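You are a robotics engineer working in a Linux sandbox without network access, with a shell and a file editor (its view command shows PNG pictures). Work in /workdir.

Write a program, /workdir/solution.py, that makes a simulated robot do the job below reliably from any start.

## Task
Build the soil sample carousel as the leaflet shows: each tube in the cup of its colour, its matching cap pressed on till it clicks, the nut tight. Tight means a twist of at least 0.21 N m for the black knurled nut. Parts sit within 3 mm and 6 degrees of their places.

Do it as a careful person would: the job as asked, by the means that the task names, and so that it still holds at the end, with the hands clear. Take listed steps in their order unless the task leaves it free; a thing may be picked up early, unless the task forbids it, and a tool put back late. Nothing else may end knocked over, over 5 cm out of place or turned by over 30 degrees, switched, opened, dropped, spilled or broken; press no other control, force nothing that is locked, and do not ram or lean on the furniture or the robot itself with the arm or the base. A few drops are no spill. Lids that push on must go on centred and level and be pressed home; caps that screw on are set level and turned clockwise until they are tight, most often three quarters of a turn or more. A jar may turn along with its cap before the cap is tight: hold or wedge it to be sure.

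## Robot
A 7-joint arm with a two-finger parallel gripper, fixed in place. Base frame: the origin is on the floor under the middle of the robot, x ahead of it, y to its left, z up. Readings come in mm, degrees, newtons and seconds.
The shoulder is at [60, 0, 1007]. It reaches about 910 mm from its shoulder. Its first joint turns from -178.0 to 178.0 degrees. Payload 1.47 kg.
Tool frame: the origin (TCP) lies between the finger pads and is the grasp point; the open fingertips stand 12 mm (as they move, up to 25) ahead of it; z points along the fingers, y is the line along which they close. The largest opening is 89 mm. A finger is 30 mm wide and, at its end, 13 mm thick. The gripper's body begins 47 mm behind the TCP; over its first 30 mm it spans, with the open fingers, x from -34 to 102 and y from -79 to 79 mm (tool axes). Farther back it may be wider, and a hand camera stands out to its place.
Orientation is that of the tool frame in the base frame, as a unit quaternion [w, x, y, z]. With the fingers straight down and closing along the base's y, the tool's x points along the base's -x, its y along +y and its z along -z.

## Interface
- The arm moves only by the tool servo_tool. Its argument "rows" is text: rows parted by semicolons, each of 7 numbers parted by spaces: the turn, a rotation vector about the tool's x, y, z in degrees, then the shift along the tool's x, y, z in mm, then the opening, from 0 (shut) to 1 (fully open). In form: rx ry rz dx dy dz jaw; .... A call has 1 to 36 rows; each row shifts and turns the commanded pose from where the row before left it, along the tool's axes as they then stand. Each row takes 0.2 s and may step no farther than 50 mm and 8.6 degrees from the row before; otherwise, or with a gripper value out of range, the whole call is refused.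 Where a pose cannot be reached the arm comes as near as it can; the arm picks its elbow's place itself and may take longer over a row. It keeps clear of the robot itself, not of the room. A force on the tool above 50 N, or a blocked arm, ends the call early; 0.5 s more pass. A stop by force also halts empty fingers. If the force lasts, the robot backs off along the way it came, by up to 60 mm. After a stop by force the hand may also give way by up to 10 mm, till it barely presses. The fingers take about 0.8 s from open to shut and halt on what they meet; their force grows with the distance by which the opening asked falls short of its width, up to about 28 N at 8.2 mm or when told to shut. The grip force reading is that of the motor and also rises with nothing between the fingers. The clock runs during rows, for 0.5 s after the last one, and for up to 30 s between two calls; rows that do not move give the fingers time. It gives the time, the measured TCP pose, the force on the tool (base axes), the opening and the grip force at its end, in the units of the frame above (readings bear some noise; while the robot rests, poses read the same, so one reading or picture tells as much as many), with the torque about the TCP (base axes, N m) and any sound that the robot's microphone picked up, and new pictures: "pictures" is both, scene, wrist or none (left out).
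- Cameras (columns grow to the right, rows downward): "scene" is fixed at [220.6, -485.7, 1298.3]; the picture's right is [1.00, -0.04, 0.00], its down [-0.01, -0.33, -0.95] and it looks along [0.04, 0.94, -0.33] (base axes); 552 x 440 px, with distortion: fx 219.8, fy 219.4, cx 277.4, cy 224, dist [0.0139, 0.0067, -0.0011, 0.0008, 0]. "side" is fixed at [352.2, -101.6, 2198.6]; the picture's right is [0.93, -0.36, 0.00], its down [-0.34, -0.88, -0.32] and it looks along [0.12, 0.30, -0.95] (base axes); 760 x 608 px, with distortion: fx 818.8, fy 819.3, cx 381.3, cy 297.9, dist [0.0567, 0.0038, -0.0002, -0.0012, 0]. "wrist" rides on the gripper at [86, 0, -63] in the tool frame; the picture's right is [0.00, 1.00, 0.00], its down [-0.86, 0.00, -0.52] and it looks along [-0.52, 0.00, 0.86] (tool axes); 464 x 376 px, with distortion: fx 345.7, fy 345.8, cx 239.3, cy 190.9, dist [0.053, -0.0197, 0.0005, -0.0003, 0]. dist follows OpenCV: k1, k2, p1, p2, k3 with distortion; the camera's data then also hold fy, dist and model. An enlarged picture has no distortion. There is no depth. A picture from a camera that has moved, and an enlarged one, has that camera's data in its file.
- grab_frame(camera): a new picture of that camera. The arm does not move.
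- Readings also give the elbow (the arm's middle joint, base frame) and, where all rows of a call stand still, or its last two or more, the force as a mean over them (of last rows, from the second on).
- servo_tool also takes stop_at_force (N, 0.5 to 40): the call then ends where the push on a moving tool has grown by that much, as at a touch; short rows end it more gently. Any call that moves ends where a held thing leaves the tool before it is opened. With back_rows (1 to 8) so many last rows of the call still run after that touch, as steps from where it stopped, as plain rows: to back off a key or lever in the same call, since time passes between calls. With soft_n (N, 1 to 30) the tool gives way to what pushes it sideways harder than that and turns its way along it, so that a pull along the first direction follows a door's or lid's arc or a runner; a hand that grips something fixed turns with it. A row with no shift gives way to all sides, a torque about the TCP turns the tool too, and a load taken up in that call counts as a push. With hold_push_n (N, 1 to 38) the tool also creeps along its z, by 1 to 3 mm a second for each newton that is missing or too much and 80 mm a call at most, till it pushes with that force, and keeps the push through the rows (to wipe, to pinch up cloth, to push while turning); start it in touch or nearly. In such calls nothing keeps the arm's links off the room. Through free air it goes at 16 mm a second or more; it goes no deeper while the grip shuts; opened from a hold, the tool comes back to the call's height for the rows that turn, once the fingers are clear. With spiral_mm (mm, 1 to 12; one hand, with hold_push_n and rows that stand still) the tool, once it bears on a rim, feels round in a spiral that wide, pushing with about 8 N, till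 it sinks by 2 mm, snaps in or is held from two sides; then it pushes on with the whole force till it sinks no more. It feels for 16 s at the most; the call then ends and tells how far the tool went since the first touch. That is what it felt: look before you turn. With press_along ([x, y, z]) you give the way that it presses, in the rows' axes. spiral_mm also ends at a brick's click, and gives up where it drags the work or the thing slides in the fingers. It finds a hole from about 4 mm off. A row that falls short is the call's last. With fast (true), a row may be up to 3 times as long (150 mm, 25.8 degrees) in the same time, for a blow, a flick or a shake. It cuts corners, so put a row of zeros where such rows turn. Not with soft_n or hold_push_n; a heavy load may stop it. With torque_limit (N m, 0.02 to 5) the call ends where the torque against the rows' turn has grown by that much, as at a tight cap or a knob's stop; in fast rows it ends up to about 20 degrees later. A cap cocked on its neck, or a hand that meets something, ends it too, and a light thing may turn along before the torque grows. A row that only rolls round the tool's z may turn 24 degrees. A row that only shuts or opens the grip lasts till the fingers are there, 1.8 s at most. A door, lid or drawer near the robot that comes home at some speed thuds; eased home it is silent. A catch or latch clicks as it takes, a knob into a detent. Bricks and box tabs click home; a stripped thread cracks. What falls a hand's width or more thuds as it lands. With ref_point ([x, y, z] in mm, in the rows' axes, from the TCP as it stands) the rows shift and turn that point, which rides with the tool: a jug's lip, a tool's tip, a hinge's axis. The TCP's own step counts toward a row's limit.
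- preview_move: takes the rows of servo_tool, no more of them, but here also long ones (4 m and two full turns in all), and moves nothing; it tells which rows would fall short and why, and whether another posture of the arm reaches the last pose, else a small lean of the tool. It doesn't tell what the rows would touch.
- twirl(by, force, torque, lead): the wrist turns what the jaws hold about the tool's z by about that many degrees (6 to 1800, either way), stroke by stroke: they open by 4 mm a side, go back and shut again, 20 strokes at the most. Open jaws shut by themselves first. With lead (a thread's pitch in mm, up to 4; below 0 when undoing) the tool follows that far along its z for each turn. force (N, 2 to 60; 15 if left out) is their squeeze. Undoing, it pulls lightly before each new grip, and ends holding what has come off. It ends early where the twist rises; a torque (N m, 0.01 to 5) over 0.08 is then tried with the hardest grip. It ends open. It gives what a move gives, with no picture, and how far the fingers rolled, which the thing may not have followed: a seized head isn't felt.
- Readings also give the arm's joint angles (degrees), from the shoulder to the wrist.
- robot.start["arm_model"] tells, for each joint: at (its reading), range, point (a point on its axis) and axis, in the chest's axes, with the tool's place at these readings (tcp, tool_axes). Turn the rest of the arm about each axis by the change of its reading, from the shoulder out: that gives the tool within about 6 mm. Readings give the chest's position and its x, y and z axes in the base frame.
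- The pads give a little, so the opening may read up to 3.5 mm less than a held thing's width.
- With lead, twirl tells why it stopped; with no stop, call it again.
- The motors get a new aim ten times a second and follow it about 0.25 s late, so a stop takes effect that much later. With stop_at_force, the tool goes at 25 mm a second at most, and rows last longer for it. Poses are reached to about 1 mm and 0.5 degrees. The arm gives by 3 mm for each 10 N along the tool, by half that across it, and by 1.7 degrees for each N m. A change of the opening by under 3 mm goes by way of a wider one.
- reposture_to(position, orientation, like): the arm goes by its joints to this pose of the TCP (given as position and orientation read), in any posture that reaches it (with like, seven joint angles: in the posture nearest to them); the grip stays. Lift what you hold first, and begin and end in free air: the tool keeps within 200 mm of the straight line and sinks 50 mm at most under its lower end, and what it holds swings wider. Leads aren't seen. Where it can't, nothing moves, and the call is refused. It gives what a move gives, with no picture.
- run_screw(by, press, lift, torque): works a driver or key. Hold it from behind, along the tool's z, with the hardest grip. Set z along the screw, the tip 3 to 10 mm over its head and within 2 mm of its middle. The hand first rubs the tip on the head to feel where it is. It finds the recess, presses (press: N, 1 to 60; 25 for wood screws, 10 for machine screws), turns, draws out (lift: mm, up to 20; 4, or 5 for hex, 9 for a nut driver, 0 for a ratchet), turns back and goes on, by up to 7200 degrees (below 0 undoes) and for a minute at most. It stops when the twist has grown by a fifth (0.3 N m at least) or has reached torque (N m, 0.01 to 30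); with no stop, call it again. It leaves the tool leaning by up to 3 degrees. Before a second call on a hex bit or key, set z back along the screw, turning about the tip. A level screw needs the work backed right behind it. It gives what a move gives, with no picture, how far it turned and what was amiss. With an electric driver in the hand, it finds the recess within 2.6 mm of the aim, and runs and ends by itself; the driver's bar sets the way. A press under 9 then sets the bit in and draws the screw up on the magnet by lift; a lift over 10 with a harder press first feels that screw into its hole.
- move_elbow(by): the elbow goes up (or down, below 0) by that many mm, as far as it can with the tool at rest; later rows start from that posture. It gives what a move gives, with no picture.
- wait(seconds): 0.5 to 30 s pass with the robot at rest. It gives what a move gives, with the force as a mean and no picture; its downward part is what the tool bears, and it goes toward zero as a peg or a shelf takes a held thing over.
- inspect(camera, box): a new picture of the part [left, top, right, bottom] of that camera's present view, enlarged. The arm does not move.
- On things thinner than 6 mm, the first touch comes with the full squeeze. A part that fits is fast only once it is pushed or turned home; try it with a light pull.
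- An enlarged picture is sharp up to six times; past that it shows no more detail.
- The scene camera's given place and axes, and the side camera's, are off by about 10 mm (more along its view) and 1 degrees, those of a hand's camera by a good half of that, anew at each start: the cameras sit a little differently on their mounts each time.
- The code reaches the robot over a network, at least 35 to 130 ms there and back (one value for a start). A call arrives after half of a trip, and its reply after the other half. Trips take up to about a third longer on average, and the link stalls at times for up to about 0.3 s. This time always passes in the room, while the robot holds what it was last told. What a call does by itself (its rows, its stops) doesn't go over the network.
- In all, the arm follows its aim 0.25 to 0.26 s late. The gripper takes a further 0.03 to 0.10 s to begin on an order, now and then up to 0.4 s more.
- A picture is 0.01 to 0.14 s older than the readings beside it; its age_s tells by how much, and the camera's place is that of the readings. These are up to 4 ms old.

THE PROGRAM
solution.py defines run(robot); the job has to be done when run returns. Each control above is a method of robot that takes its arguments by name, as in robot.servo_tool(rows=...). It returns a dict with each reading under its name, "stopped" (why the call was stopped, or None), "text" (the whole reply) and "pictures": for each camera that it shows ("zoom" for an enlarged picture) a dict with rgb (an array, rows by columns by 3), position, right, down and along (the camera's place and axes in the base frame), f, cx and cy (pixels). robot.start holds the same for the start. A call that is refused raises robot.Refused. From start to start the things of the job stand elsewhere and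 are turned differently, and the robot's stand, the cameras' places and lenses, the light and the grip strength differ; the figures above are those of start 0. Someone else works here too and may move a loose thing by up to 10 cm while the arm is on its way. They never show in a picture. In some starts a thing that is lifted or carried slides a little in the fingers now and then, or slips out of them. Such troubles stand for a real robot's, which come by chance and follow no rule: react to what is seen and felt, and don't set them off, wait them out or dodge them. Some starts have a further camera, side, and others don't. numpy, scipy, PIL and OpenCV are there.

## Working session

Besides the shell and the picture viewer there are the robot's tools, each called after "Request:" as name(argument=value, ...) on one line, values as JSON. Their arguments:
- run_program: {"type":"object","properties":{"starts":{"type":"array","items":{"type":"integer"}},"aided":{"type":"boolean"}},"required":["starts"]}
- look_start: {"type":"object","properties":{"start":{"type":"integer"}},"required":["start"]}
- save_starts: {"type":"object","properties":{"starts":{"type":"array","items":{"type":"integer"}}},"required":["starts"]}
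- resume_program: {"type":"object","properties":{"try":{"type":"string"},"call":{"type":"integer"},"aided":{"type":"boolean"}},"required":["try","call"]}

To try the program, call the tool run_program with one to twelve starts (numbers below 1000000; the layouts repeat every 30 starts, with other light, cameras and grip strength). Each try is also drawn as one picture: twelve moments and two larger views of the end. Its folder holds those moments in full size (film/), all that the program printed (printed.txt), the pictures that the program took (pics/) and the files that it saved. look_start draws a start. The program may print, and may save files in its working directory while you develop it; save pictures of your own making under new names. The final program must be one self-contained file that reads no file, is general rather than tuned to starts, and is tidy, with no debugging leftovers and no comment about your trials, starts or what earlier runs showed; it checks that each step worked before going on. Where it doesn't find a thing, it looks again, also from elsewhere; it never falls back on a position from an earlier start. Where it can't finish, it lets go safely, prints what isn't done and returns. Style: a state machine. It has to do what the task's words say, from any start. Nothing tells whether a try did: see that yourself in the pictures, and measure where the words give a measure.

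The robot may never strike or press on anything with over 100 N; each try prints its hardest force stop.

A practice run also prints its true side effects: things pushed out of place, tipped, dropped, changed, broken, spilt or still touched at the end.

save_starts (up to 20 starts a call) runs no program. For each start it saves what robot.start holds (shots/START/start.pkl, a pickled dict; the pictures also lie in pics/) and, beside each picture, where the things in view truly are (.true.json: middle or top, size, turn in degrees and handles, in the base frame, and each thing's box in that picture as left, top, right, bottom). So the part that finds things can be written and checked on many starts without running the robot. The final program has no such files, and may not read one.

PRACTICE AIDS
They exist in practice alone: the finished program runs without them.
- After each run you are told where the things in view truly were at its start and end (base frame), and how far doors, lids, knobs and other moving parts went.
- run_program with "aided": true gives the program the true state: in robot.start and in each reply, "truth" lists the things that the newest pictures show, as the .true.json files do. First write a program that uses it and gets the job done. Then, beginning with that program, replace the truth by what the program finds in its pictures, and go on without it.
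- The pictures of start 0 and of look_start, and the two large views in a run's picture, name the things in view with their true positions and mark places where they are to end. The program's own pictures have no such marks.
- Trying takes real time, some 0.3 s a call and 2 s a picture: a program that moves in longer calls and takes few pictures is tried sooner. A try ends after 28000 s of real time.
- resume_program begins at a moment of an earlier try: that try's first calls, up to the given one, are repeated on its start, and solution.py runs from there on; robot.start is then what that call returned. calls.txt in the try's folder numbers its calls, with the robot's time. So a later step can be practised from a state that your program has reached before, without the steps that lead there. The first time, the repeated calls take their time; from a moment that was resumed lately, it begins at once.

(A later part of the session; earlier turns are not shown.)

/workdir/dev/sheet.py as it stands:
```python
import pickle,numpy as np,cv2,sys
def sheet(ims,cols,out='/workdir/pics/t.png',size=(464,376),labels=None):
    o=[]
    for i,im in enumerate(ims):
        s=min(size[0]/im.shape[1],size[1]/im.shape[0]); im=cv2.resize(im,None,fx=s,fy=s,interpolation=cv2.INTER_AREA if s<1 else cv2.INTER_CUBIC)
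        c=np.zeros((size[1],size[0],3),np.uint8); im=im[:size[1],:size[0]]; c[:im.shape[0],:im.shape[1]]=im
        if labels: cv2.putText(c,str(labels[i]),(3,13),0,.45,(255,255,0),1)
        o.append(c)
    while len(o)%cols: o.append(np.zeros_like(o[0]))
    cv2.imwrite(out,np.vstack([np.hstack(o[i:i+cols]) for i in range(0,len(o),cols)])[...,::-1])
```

Request:
run_program(starts=[1,2,3,6,8,9,12,13,15,16,18])

```text
start 1: the program ran to its end; ended at 78 s after 83 calls; force stops 0; side effects: none; picture: runs/013_start1/film.png
truly, at the start (base frame, mm): brass collar middle [442.0, 269.0, 744.0], turned 173.0 degrees; white cup plate middle [229.0, 636.0, 762.0], turned -80.0 degrees; grey guide plate middle [583.0, 295.0, 761.0], turned 134.0 degrees; orange star keeper middle [607.0, 47.0, 750.0], turned 19.0 degrees; red sample tube middle [216.0, 457.0, 777.0], turned 53.0 degrees; yellow sample tube middle [477.0, 415.0, 777.0], turned -152.0 degrees; green sample tube middle [238.0, 388.0, 777.0], turned -179.0 degrees; blue sample tube middle [324.0, 279.0, 777.0], turned -9.0 degrees; purple sample tube middle [316.0, 475.0, 777.0], turned 52.0 degrees; red tube cap middle [391.0, 234.0, 747.0], turned -94.0 degrees; yellow tube cap middle [449.0, 160.0, 747.0], turned -8.0 degrees; green tube cap middle [519.0, 117.0, 747.0], turned -100.0 degrees; blue tube cap middle [381.0, 521.0, 747.0], turned -158.0 degrees; purple tube cap middle [240.0, 295.0, 747.0], turned -88.0 degrees; black knurled nut middle [662.0, 144.0, 750.0], turned 111.0 degrees
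truly, at the end (base frame, mm): brass collar middle [442.0, 269.0, 744.0], turned 173.0 degrees; white cup plate middle [229.0, 636.0, 762.0], turned -80.0 degrees; grey guide plate middle [583.0, 295.0, 761.0], turned 134.0 degrees; orange star keeper middle [607.0, 47.0, 750.0], turned 19.0 degrees; red sample tube middle [216.0, 457.0, 777.0], turned 53.0 degrees; yellow sample tube middle [477.0, 415.0, 777.0], turned -152.0 degrees; green sample tube middle [238.0, 388.0, 777.0], turned -179.0 degrees; blue sample tube middle [324.0, 279.0, 777.0], turned -9.0 degrees; purple sample tube middle [316.0, 475.0, 777.0], turned 52.0 degrees; red tube cap middle [391.0, 234.0, 747.0], turned -94.0 degrees; yellow tube cap middle [449.0, 160.0, 747.0], turned -8.0 degrees; green tube cap middle [519.0, 117.0, 747.0], turned -100.0 degrees; blue tube cap middle [381.0, 521.0, 747.0], turned -158.0 degrees; purple tube cap middle [240.0, 295.0, 747.0], turned -88.0 degrees; black knurled nut middle [662.0, 144.0, 750.0], turned 111.0 degrees

start 2: the program ran to its end; ended at 79 s after 83 calls; force stops 0; side effects: none; picture: runs/013_start2/film.png
truly, at the start (base frame, mm): brass collar middle [599.0, 186.0, 744.0], turned -72.0 degrees; white cup plate middle [368.0, 629.0, 762.0], turned -69.0 degrees; grey guide plate middle [708.0, 275.0, 761.0], turned 54.0 degrees; orange star keeper middle [770.0, 64.0, 750.0], turned 77.0 degrees; red sample tube middle [486.0, 347.0, 783.0], turned 166.0 degrees; yellow sample tube middle [612.0, 388.0, 783.0], turned 27.0 degrees; green sample tube middle [330.0, 475.0, 777.0], turned 75.0 degrees; blue sample tube middle [221.0, 700.0, 777.0], turned 165.0 degrees; purple sample tube middle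 [375.0, 286.0, 777.0], turned 23.0 degrees; red tube cap middle [426.0, 227.0, 747.0], turned -141.0 degrees; yellow tube cap middle [541.0, 156.0, 747.0], turned 50.0 degrees; green tube cap middle [557.0, 236.0, 747.0], turned -96.0 degrees; blue tube cap middle [660.0, 122.0, 747.0], turned -43.0 degrees; purple tube cap middle [457.0, 459.0, 747.0], turned -132.0 degrees; black knurled nut middle [561.0, 498.0, 750.0], turned -60.0 degrees
truly, at the end (base frame, mm): brass collar middle [599.0, 186.0, 744.0], turned -72.0 degrees; white cup plate middle [368.0, 629.0, 762.0], turned -69.0 degrees; grey guide plate middle [708.0, 275.0, 761.0], turned 54.0 degrees; orange star keeper middle [770.0, 64.0, 750.0], turned 77.0 degrees; red sample tube middle [486.0, 347.0, 783.0], turned 166.0 degrees; yellow sample tube middle [612.0, 388.0, 783.0], turned 27.0 degrees; green sample tube middle [330.0, 475.0, 777.0], turned 75.0 degrees; blue sample tube middle [221.0, 700.0, 777.0], turned 165.0 degrees; purple sample tube middle [375.0, 286.0, 777.0], turned 23.0 degrees; red tube cap middle [426.0, 227.0, 747.0], turned -141.0 degrees; yellow tube cap middle [541.0, 156.0, 747.0], turned 50.0 degrees; green tube cap middle [557.0, 236.0, 747.0], turned -96.0 degrees; blue tube cap middle [660.0, 122.0, 747.0], turned -43.0 degrees; purple tube cap middle [457.0, 459.0, 747.0], turned -132.0 degrees; black knurled nut middle [561.0, 498.0, 750.0], turned -60.0 degrees; new cell middle [-42.0, 806.0, 777.0], turned -45.0 degrees

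start 3: the program ran to its end; ended at 83 s after 83 calls; force stops 0; side effects: none; picture: runs/013_start3/film.png
truly, at the start (base frame, mm): brass collar middle [374.0, 349.0, 744.0], turned -162.0 degrees; white cup plate middle [388.0, 552.0, 762.0], turned -40.0 degrees; grey guide plate middle [678.0, 334.0, 761.0], turned 167.0 degrees; orange star keeper middle [725.0, 99.0, 750.0], turned 57.0 degrees; red sample tube middle [469.0, 354.0, 783.0], turned 36.0 degrees; yellow sample tube middle [350.0, 672.0, 777.0], turned 2.0 degrees; green sample tube middle [276.0, 680.0, 777.0], turned 83.0 degrees; blue sample tube middle [330.0, 463.0, 777.0], turned -122.0 degrees; purple sample tube middle [301.0, 619.0, 777.0], turned -106.0 degrees; red tube cap middle [525.0, 240.0, 747.0], turned 38.0 degrees; yellow tube cap middle [443.0, 246.0, 747.0], turned -161.0 degrees; green tube cap middle [825.0, 271.0, 747.0], turned 26.0 degrees; blue tube cap middle [559.0, 107.0, 747.0], turned 15.0 degrees; purple tube cap middle [642.0, 181.0, 747.0], turned 7.0 degrees; black knurled nut middle [526.0, 512.0, 750.0], turned 160.0 degrees
truly, at the end (base frame, mm): brass collar middle [374.0, 349.0, 744.0], turned -162.0 degrees; white cup plate middle [388.0, 552.0, 762.0], turned -40.0 degrees; grey guide plate middle [678.0, 334.0, 761.0], turned 167.0 degrees; orange star keeper middle [725.0, 99.0, 750.0], turned 57.0 degrees; red sample tube middle [469.0, 354.0, 783.0], turned 36.0 degrees; yellow sample tube middle [350.0, 672.0, 777.0], turned 2.0 degrees; green sample tube middle [276.0, 680.0, 777.0], turned 83.0 degrees; blue sample tube middle [330.0, 463.0, 777.0], turned -122.0 degrees; purple sample tube middle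 [301.0, 619.0, 777.0], turned -106.0 degrees; red tube cap middle [525.0, 240.0, 747.0], turned 38.0 degrees; yellow tube cap middle [443.0, 246.0, 747.0], turned -161.0 degrees; green tube cap middle [825.0, 271.0, 747.0], turned 26.0 degrees; blue tube cap middle [559.0, 107.0, 747.0], turned 15.0 degrees; purple tube cap middle [642.0, 181.0, 747.0], turned 7.0 degrees; black knurled nut middle [526.0, 512.0, 750.0], turned 160.0 degrees; new cell middle [-78.0, 841.0, 777.0], turned -45.0 degrees

start 6: the program ran to its end; ended at 80 s after 83 calls; force stops 0; side effects: none; picture: runs/013_start6/film.png
truly, at the start (base frame, mm): brass collar middle [623.0, 17.0, 744.0], turned -58.0 degrees; white cup plate middle [316.0, 510.0, 762.0], turned -46.0 degrees; grey guide plate middle [621.0, 287.0, 761.0], turned -51.0 degrees; orange star keeper middle [660.0, 112.0, 750.0], turned -60.0 degrees; red sample tube middle [348.0, 329.0, 753.0], turned -134.0 degrees; yellow sample tube middle [454.0, 521.0, 777.0], turned 29.0 degrees; green sample tube middle [363.0, 383.0, 777.0], turned 75.0 degrees; blue sample tube middle [351.0, 660.0, 777.0], turned -61.0 degrees; purple sample tube middle [413.0, 298.0, 777.0], turned 147.0 degrees; red tube cap middle [515.0, 113.0, 747.0], turned 13.0 degrees; yellow tube cap middle [459.0, 228.0, 747.0], turned 51.0 degrees; green tube cap middle [734.0, 191.0, 747.0], turned 95.0 degrees; blue tube cap middle [377.0, 243.0, 747.0], turned -7.0 degrees; purple tube cap middle [514.0, 248.0, 747.0], turned -48.0 degrees; black knurled nut middle [505.0, 473.0, 750.0], turned 149.0 degrees
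truly, at the end (base frame, mm): brass collar middle [623.0, 17.0, 744.0], turned -58.0 degrees; white cup plate middle [316.0, 510.0, 762.0], turned -46.0 degrees; grey guide plate middle [621.0, 287.0, 761.0], turned -51.0 degrees; orange star keeper middle [660.0, 112.0, 750.0], turned -60.0 degrees; red sample tube middle [348.0, 329.0, 753.0], turned -134.0 degrees; yellow sample tube middle [454.0, 521.0, 777.0], turned 29.0 degrees; green sample tube middle [363.0, 383.0, 777.0], turned 75.0 degrees; blue sample tube middle [351.0, 660.0, 777.0], turned -61.0 degrees; purple sample tube middle [413.0, 298.0, 777.0], turned 147.0 degrees; red tube cap middle [515.0, 113.0, 747.0], turned 13.0 degrees; yellow tube cap middle [459.0, 228.0, 747.0], turned 51.0 degrees; green tube cap middle [734.0, 191.0, 747.0], turned 95.0 degrees; blue tube cap middle [377.0, 243.0, 747.0], turned -7.0 degrees; purple tube cap middle [514.0, 248.0, 747.0], turned -48.0 degrees; black knurled nut middle [505.0, 473.0, 750.0], turned 149.0 degrees; new cell middle [-113.0, 806.0, 777.0], turned -45.0 degrees

start 8: the program ran to its end; ended at 75 s after 83 calls; force stops 0; side effects: none; picture: runs/013_start8/film.png
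truly, at the start (base frame, mm): brass collar middle [646.0, 70.0, 744.0], turned 34.0 degrees; white cup plate middle [444.0, 432.0, 762.0], turned 47.0 degrees; grey guide plate middle [713.0, 256.0, 761.0], turned 133.0 degrees; orange star keeper middle [810.0, 28.0, 750.0], turned -28.0 degrees; red sample tube middle [551.0, 251.0, 783.0], turned 133.0 degrees; yellow sample tube middle [332.0, 390.0, 777.0], turned 12.0 degrees; green sample tube middle [294.0, 469.0, 777.0], turned -94.0 degrees; blue sample tube middle [604.0, 351.0, 777.0], turned -6.0 degrees; purple sample tube middle [428.0, 269.0, 753.0], turned -124.0 degrees; red tube cap middle [352.0, 233.0, 747.0], turned -110.0 degrees; yellow tube cap middle [598.0, 21.0, 747.0], turned -141.0 degrees; green tube cap middle [547.0, 59.0, 747.0], turned -69.0 degrees; blue tube cap middle [465.0, 168.0, 747.0], turned -40.0 degrees; purple tube cap middle [652.0, 166.0, 747.0], turned 107.0 degrees; black knurled nut middle [628.0, -21.0, 750.0], turned 138.0 degrees
truly, at the end (base frame, mm): brass collar middle [646.0, 70.0, 744.0], turned 34.0 degrees; white cup plate middle [444.0, 432.0, 762.0], turned 47.0 degrees; grey guide plate middle [713.0, 256.0, 761.0], turned 133.0 degrees; orange star keeper middle [810.0, 28.0, 750.0], turned -28.0 degrees; red sample tube middle [551.0, 251.0, 783.0], turned 133.0 degrees; yellow sample tube middle [332.0, 390.0, 777.0], turned 12.0 degrees; green sample tube middle [294.0, 469.0, 777.0], turned -94.0 degrees; blue sample tube middle [604.0, 351.0, 777.0], turned -6.0 degrees; purple sample tube middle [428.0, 269.0, 753.0], turned -124.0 degrees; red tube cap middle [352.0, 233.0, 747.0], turned -110.0 degrees; yellow tube cap middle [598.0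, 21.0, 747.0], turned -141.0 degrees; green tube cap middle [547.0, 59.0, 747.0], turned -69.0 degrees; blue tube cap middle [465.0, 168.0, 747.0], turned -40.0 degrees; purple tube cap middle [652.0, 166.0, 747.0], turned 107.0 degrees; black knurled nut middle [628.0, -21.0, 750.0], turned 138.0 degrees; new cell middle [-42.0, 735.0, 777.0], turned -45.0 degrees

start 9: the program ran to its end; ended at 81 s after 83 calls; force stops 0; side effects: none; picture: runs/013_start9/film.png
truly, at the start (base frame, mm): brass collar middle [534.0, 283.0, 744.0], turned 17.0 degrees; white cup plate middle [418.0, 564.0, 762.0], turned -71.0 degrees; grey guide plate middle [700.0, 290.0, 761.0], turned -37.0 degrees; orange star keeper middle [826.0, 181.0, 750.0], turned -90.0 degrees; red sample tube middle [221.0, 487.0, 777.0], turned 50.0 degrees; yellow sample tube middle [598.0, 336.0, 783.0], turned -126.0 degrees; green sample tube middle [268.0, 644.0, 777.0], turned 163.0 degrees; blue sample tube middle [386.0, 316.0, 777.0], turned 117.0 degrees; purple sample tube middle [467.0, 273.0, 777.0], turned -93.0 degrees; red tube cap middle [510.0, 212.0, 747.0], turned -19.0 degrees; yellow tube cap middle [467.0, 441.0, 747.0], turned -145.0 degrees; green tube cap middle [748.0, 21.0, 747.0], turned 91.0 degrees; blue tube cap middle [436.0, 354.0, 747.0], turned 4.0 degrees; purple tube cap middle [663.0, 169.0, 747.0], turned -132.0 degrees; black knurled nut middle [600.0, 146.0, 750.0], turned -107.0 degrees
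truly, at the end (base frame, mm): brass collar middle [534.0, 283.0, 744.0], turned 17.0 degrees; white cup plate middle [418.0, 564.0, 762.0], turned -71.0 degrees; grey guide plate middle [700.0, 290.0, 761.0], turned -37.0 degrees; orange star keeper middle [826.0, 181.0, 750.0], turned -90.0 degrees; red sample tube middle [221.0, 487.0, 777.0], turned 50.0 degrees; yellow sample tube middle [598.0, 336.0, 783.0], turned -126.0 degrees; green sample tube middle [268.0, 644.0, 777.0], turned 163.0 degrees; blue sample tube middle [386.0, 316.0, 777.0], turned 117.0 degrees; purple sample tube middle [467.0, 273.0, 777.0], turned -93.0 degrees; red tube cap middle [510.0, 212.0, 747.0], turned -19.0 degrees; yellow tube cap middle [467.0, 441.0, 747.0], turned -145.0 degrees; green tube cap middle [748.0, 21.0, 747.0], turned 91.0 degrees; blue tube cap middle [436.0, 354.0, 747.0], turned 4.0 degrees; purple tube cap middle [663.0, 169.0, 747.0], turned -132.0 degrees; black knurled nut middle [600.0, 146.0, 750.0], turned -107.0 degrees; new cell middle [-7.0, 841.0, 777.0], turned -45.0 degrees

start 12: the program ran to its end; ended at 77 s after 83 calls; force stops 0; side effects: none; picture: runs/013_start12/film.png
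truly, at the start (base frame, mm): brass collar middle [430.0, 630.0, 744.0], turned 28.0 degrees; white cup plate middle [293.0, 588.0, 762.0], turned 141.0 degrees; grey guide plate middle [585.0, 363.0, 761.0], turned -33.0 degrees; orange star keeper middle [711.0, 234.0, 750.0], turned 85.0 degrees; red sample tube middle [-11.0, 705.0, 777.0], turned 152.0 degrees; yellow sample tube middle [379.0, 510.0, 783.0], turned 45.0 degrees; green sample tube middle [341.0, 715.0, 777.0], turned -149.0 degrees; blue sample tube middle [347.0, 304.0, 777.0], turned -108.0 degrees; purple sample tube middle [47.0, 688.0, 777.0], turned 0.0 degrees; red tube cap middle [512.0, 270.0, 747.0], turned -57.0 degrees; yellow tube cap middle [433.0, 254.0, 747.0], turned -171.0 degrees; green tube cap middle [446.0, 344.0, 747.0], turned -45.0 degrees; blue tube cap middle [139.0, 504.0, 747.0], turned -31.0 degrees; purple tube cap middle [600.0, 165.0, 747.0], turned 97.0 degrees; black knurled nut middle [320.0, 382.0, 750.0], turned 47.0 degrees
truly, at the end (base frame, mm): brass collar middle [430.0, 630.0, 744.0], turned 28.0 degrees; white cup plate middle [293.0, 588.0, 762.0], turned 141.0 degrees; grey guide plate middle [585.0, 363.0, 761.0], turned -33.0 degrees; orange star keeper middle [711.0, 234.0, 750.0], turned 85.0 degrees; red sample tube middle [-11.0, 705.0, 777.0], turned 152.0 degrees; yellow sample tube middle [379.0, 510.0, 783.0], turned 45.0 degrees; green sample tube middle [341.0, 715.0, 777.0], turned -149.0 degrees; blue sample tube middle [347.0, 304.0, 777.0], turned -108.0 degrees; purple sample tube middle [47.0, 688.0, 777.0], turned 0.0 degrees; red tube cap middle [512.0, 270.0, 747.0], turned -57.0 degrees; yellow tube cap middle [433.0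, 254.0, 747.0], turned -171.0 degrees; green tube cap middle [446.0, 344.0, 747.0], turned -45.0 degrees; blue tube cap middle [139.0, 504.0, 747.0], turned -31.0 degrees; purple tube cap middle [600.0, 165.0, 747.0], turned 97.0 degrees; black knurled nut middle [320.0, 382.0, 750.0], turned 47.0 degrees

start 13: the program ran to its end; ended at 80 s after 83 calls; force stops 0; side effects: none; picture: runs/013_start13/film.png
truly, at the start (base frame, mm): brass collar middle [648.0, -122.0, 744.0], turned -21.0 degrees; white cup plate middle [616.0, 168.0, 762.0], turned 28.0 degrees; grey guide plate middle [602.0, -312.0, 761.0], turned -87.0 degrees; orange star keeper middle [456.0, -452.0, 750.0], turned 87.0 degrees; red sample tube middle [480.0, 144.0, 777.0], turned -156.0 degrees; yellow sample tube middle [595.0, -242.0, 758.0], turned -171.0 degrees; green sample tube middle [542.0, 40.0, 777.0], turned -3.0 degrees; blue sample tube middle [441.0, -253.0, 777.0], turned 25.0 degrees; purple sample tube middle [608.0, 26.0, 777.0], turned -24.0 degrees; red tube cap middle [449.0, -19.0, 747.0], turned -110.0 degrees; yellow tube cap middle [501.0, -354.0, 747.0], turned 83.0 degrees; green tube cap middle [404.0, -183.0, 747.0], turned -33.0 degrees; blue tube cap middle [408.0, -115.0, 747.0], turned 106.0 degrees; purple tube cap middle [421.0, -324.0, 747.0], turned 129.0 degrees; black knurled nut middle [667.0, -194.0, 750.0], turned -146.0 degrees
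truly, at the end (base frame, mm): brass collar middle [648.0, -122.0, 744.0], turned -21.0 degrees; white cup plate middle [616.0, 168.0, 762.0], turned 28.0 degrees; grey guide plate middle [602.0, -312.0, 761.0], turned -87.0 degrees; orange star keeper middle [456.0, -452.0, 750.0], turned 87.0 degrees; red sample tube middle [480.0, 144.0, 777.0], turned -156.0 degrees; yellow sample tube middle [595.0, -242.0, 758.0], turned -171.0 degrees; green sample tube middle [542.0, 40.0, 777.0], turned -3.0 degrees; blue sample tube middle [441.0, -253.0, 777.0], turned 25.0 degrees; purple sample tube middle [608.0, 26.0, 777.0], turned -24.0 degrees; red tube cap middle [449.0, -19.0, 747.0], turned -110.0 degrees; yellow tube cap middle [501.0, -354.0, 747.0], turned 83.0 degrees; green tube cap middle [404.0, -183.0, 747.0], turned -33.0 degrees; blue tube cap middle [408.0, -115.0, 747.0], turned 106.0 degrees; purple tube cap middle [421.0, -324.0, 747.0], turned 129.0 degrees; black knurled nut middle [667.0, -194.0, 750.0], turned -146.0 degrees

start 15: the program ran to its end; ended at 78 s after 83 calls; force stops 0; side effects: none; picture: runs/013_start15/film.png
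truly, at the start (base frame, mm): brass collar middle [305.0, 492.0, 744.0], turned -140.0 degrees; white cup plate middle [360.0, 591.0, 762.0], turned 120.0 degrees; grey guide plate middle [658.0, 304.0, 761.0], turned -45.0 degrees; orange star keeper middle [721.0, 99.0, 750.0], turned -169.0 degrees; red sample tube middle [97.0, 639.0, 777.0], turned -9.0 degrees; yellow sample tube middle [420.0, 391.0, 783.0], turned -85.0 degrees; green sample tube middle [188.0, 727.0, 777.0], turned -41.0 degrees; blue sample tube middle [452.0, 288.0, 753.0], turned -46.0 degrees; purple sample tube middle [255.0, 372.0, 777.0], turned -36.0 degrees; red tube cap middle [400.0, 302.0, 747.0], turned -105.0 degrees; yellow tube cap middle [555.0, 177.0, 747.0], turned 129.0 degrees; green tube cap middle [842.0, 300.0, 747.0], turned -90.0 degrees; blue tube cap middle [328.0, 319.0, 747.0], turned 8.0 degrees; purple tube cap middle [423.0, 482.0, 747.0], turned -102.0 degrees; black knurled nut middle [475.0, 242.0, 750.0], turned -122.0 degrees
truly, at the end (base frame, mm): brass collar middle [305.0, 492.0, 744.0], turned -140.0 degrees; white cup plate middle [360.0, 591.0, 762.0], turned 120.0 degrees; grey guide plate middle [658.0, 304.0, 761.0], turned -45.0 degrees; orange star keeper middle [721.0, 99.0, 750.0], turned -169.0 degrees; red sample tube middle [97.0, 639.0, 777.0], turned -9.0 degrees; yellow sample tube middle [420.0, 391.0, 783.0], turned -85.0 degrees; green sample tube middle [188.0, 727.0, 777.0], turned -41.0 degrees; blue sample tube middle [452.0, 288.0, 753.0], turned -46.0 degrees; purple sample tube middle [255.0, 372.0, 777.0], turned -36.0 degrees; red tube cap middle [400.0, 302.0, 747.0], turned -105.0 degrees; yellow tube cap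 middle [555.0, 177.0, 747.0], turned 129.0 degrees; green tube cap middle [842.0, 300.0, 747.0], turned -90.0 degrees; blue tube cap middle [328.0, 319.0, 747.0], turned 8.0 degrees; purple tube cap middle [423.0, 482.0, 747.0], turned -102.0 degrees; black knurled nut middle [475.0, 242.0, 750.0], turned -122.0 degrees; new cell middle [-78.0, 841.0, 777.0], turned -45.0 degrees

start 16: the program ran to its end; ended at 76 s after 83 calls; force stops 0; side effects: none; picture: runs/013_start16/film.png
truly, at the start (base frame, mm): brass collar middle [626.0, 79.0, 744.0], turned -113.0 degrees; white cup plate middle [487.0, 286.0, 762.0], turned -85.0 degrees; grey guide plate middle [507.0, -96.0, 761.0], turned 89.0 degrees; orange star keeper middle [455.0, -270.0, 750.0], turned -131.0 degrees; red sample tube middle [398.0, 563.0, 777.0], turned -174.0 degrees; yellow sample tube middle [315.0, 206.0, 777.0], turned -15.0 degrees; green sample tube middle [513.0, 427.0, 777.0], turned 73.0 degrees; blue sample tube middle [292.0, 499.0, 753.0], turned -173.0 degrees; purple sample tube middle [295.0, 428.0, 777.0], turned 104.0 degrees; red tube cap middle [417.0, 172.0, 747.0], turned 21.0 degrees; yellow tube cap middle [367.0, 74.0, 747.0], turned -109.0 degrees; green tube cap middle [345.0, -97.0, 747.0], turned -103.0 degrees; blue tube cap middle [443.0, 392.0, 747.0], turned 169.0 degrees; purple tube cap middle [294.0, 45.0, 747.0], turned -25.0 degrees; black knurled nut middle [336.0, -180.0, 750.0], turned 6.0 degrees
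truly, at the end (base frame, mm): brass collar middle [626.0, 79.0, 744.0], turned -113.0 degrees; white cup plate middle [487.0, 286.0, 762.0], turned -85.0 degrees; grey guide plate middle [507.0, -96.0, 761.0], turned 89.0 degrees; orange star keeper middle [455.0, -270.0, 750.0], turned -131.0 degrees; red sample tube middle [398.0, 563.0, 777.0], turned -174.0 degrees; yellow sample tube middle [315.0, 206.0, 777.0], turned -15.0 degrees; green sample tube middle [513.0, 427.0, 777.0], turned 73.0 degrees; blue sample tube middle [292.0, 499.0, 753.0], turned -173.0 degrees; purple sample tube middle [295.0, 428.0, 777.0], turned 104.0 degrees; red tube cap middle [417.0, 172.0, 747.0], turned 21.0 degrees; yellow tube cap middle [367.0, 74.0, 747.0], turned -109.0 degrees; green tube cap middle [345.0, -97.0, 747.0], turned -103.0 degrees; blue tube cap middle [443.0, 392.0, 747.0], turned 169.0 degrees; purple tube cap middle [294.0, 45.0, 747.0], turned -25.0 degrees; black knurled nut middle [336.0, -180.0, 750.0], turned 6.0 degrees

start 18: the program ran to its end; ended at 79 s after 83 calls; force stops 0; side effects: none; picture: runs/013_start18/film.png
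truly, at the start (base frame, mm): brass collar middle [558.0, 251.0, 744.0], turned 44.0 degrees; white cup plate middle [364.0, 618.0, 762.0], turned 136.0 degrees; grey guide plate middle [655.0, 353.0, 761.0], turned 88.0 degrees; orange star keeper middle [825.0, 217.0, 750.0], turned 136.0 degrees; red sample tube middle [349.0, 480.0, 753.0], turned -32.0 degrees; yellow sample tube middle [450.0, 503.0, 777.0], turned -88.0 degrees; green sample tube middle [257.0, 580.0, 777.0], turned 0.0 degrees; blue sample tube middle [286.0, 533.0, 777.0], turned -26.0 degrees; purple sample tube middle [563.0, 558.0, 777.0], turned 68.0 degrees; red tube cap middle [464.0, 233.0, 747.0], turned 133.0 degrees; yellow tube cap middle [537.0, 495.0, 747.0], turned 129.0 degrees; green tube cap middle [614.0, 155.0, 747.0], turned 180.0 degrees; blue tube cap middle [374.0, 336.0, 747.0], turned 69.0 degrees; purple tube cap middle [413.0, 460.0, 747.0], turned 152.0 degrees; black knurled nut middle [724.0, 178.0, 750.0], turned 104.0 degrees
truly, at the end (base frame, mm): brass collar middle [558.0, 251.0, 744.0], turned 44.0 degrees; white cup plate middle [364.0, 618.0, 762.0], turned 136.0 degrees; grey guide plate middle [655.0, 353.0, 761.0], turned 88.0 degrees; orange star keeper middle [825.0, 217.0, 750.0], turned 136.0 degrees; red sample tube middle [349.0, 480.0, 753.0], turned -32.0 degrees; yellow sample tube middle [450.0, 503.0, 777.0], turned -88.0 degrees; green sample tube middle [257.0, 580.0, 777.0], turned 0.0 degrees; blue sample tube middle [286.0, 533.0, 777.0], turned -26.0 degrees; purple sample tube middle [563.0, 558.0, 777.0], turned 68.0 degrees; red tube cap middle [464.0, 233.0, 747.0], turned 133.0 degrees; yellow tube cap middle [537.0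, 495.0, 747.0], turned 129.0 degrees; green tube cap middle [614.0, 155.0, 747.0], turned 180.0 degrees; blue tube cap middle [374.0, 336.0, 747.0], turned 69.0 degrees; purple tube cap middle [413.0, 460.0, 747.0], turned 152.0 degrees; black knurled nut middle [724.0, 178.0, 750.0], turned 104.0 degrees; new cell middle [-78.0, 841.0, 777.0], turned -45.0 degrees
```

```bash
cd /workdir; cat > dev/t.py <<'EOF'
import pickle,sys,time; sys.path.insert(0,'dev')
from sheet import sheet
L=pickle.load(open('runs/006_start0/log.pkl','rb')); L8=pickle.load(open('runs/008_start0/log.pkl','rb')); L10=pickle.load(open('runs/010_start0/log.pkl','rb')); L7=pickle.load(open('runs/007_start0/log.pkl','rb'))
g=lambda L,t:[l['pic']['rgb'] for l in L if l['tag']==t]
print([l['tag'] for l in L8])
ims=[g(L,'tube')[1],g(L,'nut')[1],g(L,'cap')[1],g(L,'collar')[1],g(L,'base')[1],g(L,'motor')[1],g(L,'tip')[1],g(L7,'over_collar')[0],[l['pic']['rgb'] for l in L8 if l['tag'].startswith('over')][3],[l['pic']['rgb'] for l in L8 if l['tag'].startswith('over')][-1],g(L10,'over_star')[0],g(L10,'over_nut')[0]]
sheet(ims,4,size=(400,324))
EOF
python3 dev/t.py
```

```text
['in_grey', 'over_grey', 'in_yellowtube', 'over_tube', 'in_redtube', 'over_tube', 'in_purpletube', 'over_tube', 'in_bluetube', 'over_tube', 'in_greentube', 'over_tube', 'in_bluecap', 'over_cap', 'capped', 'in_purplecap', 'over_cap', 'capped']
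```

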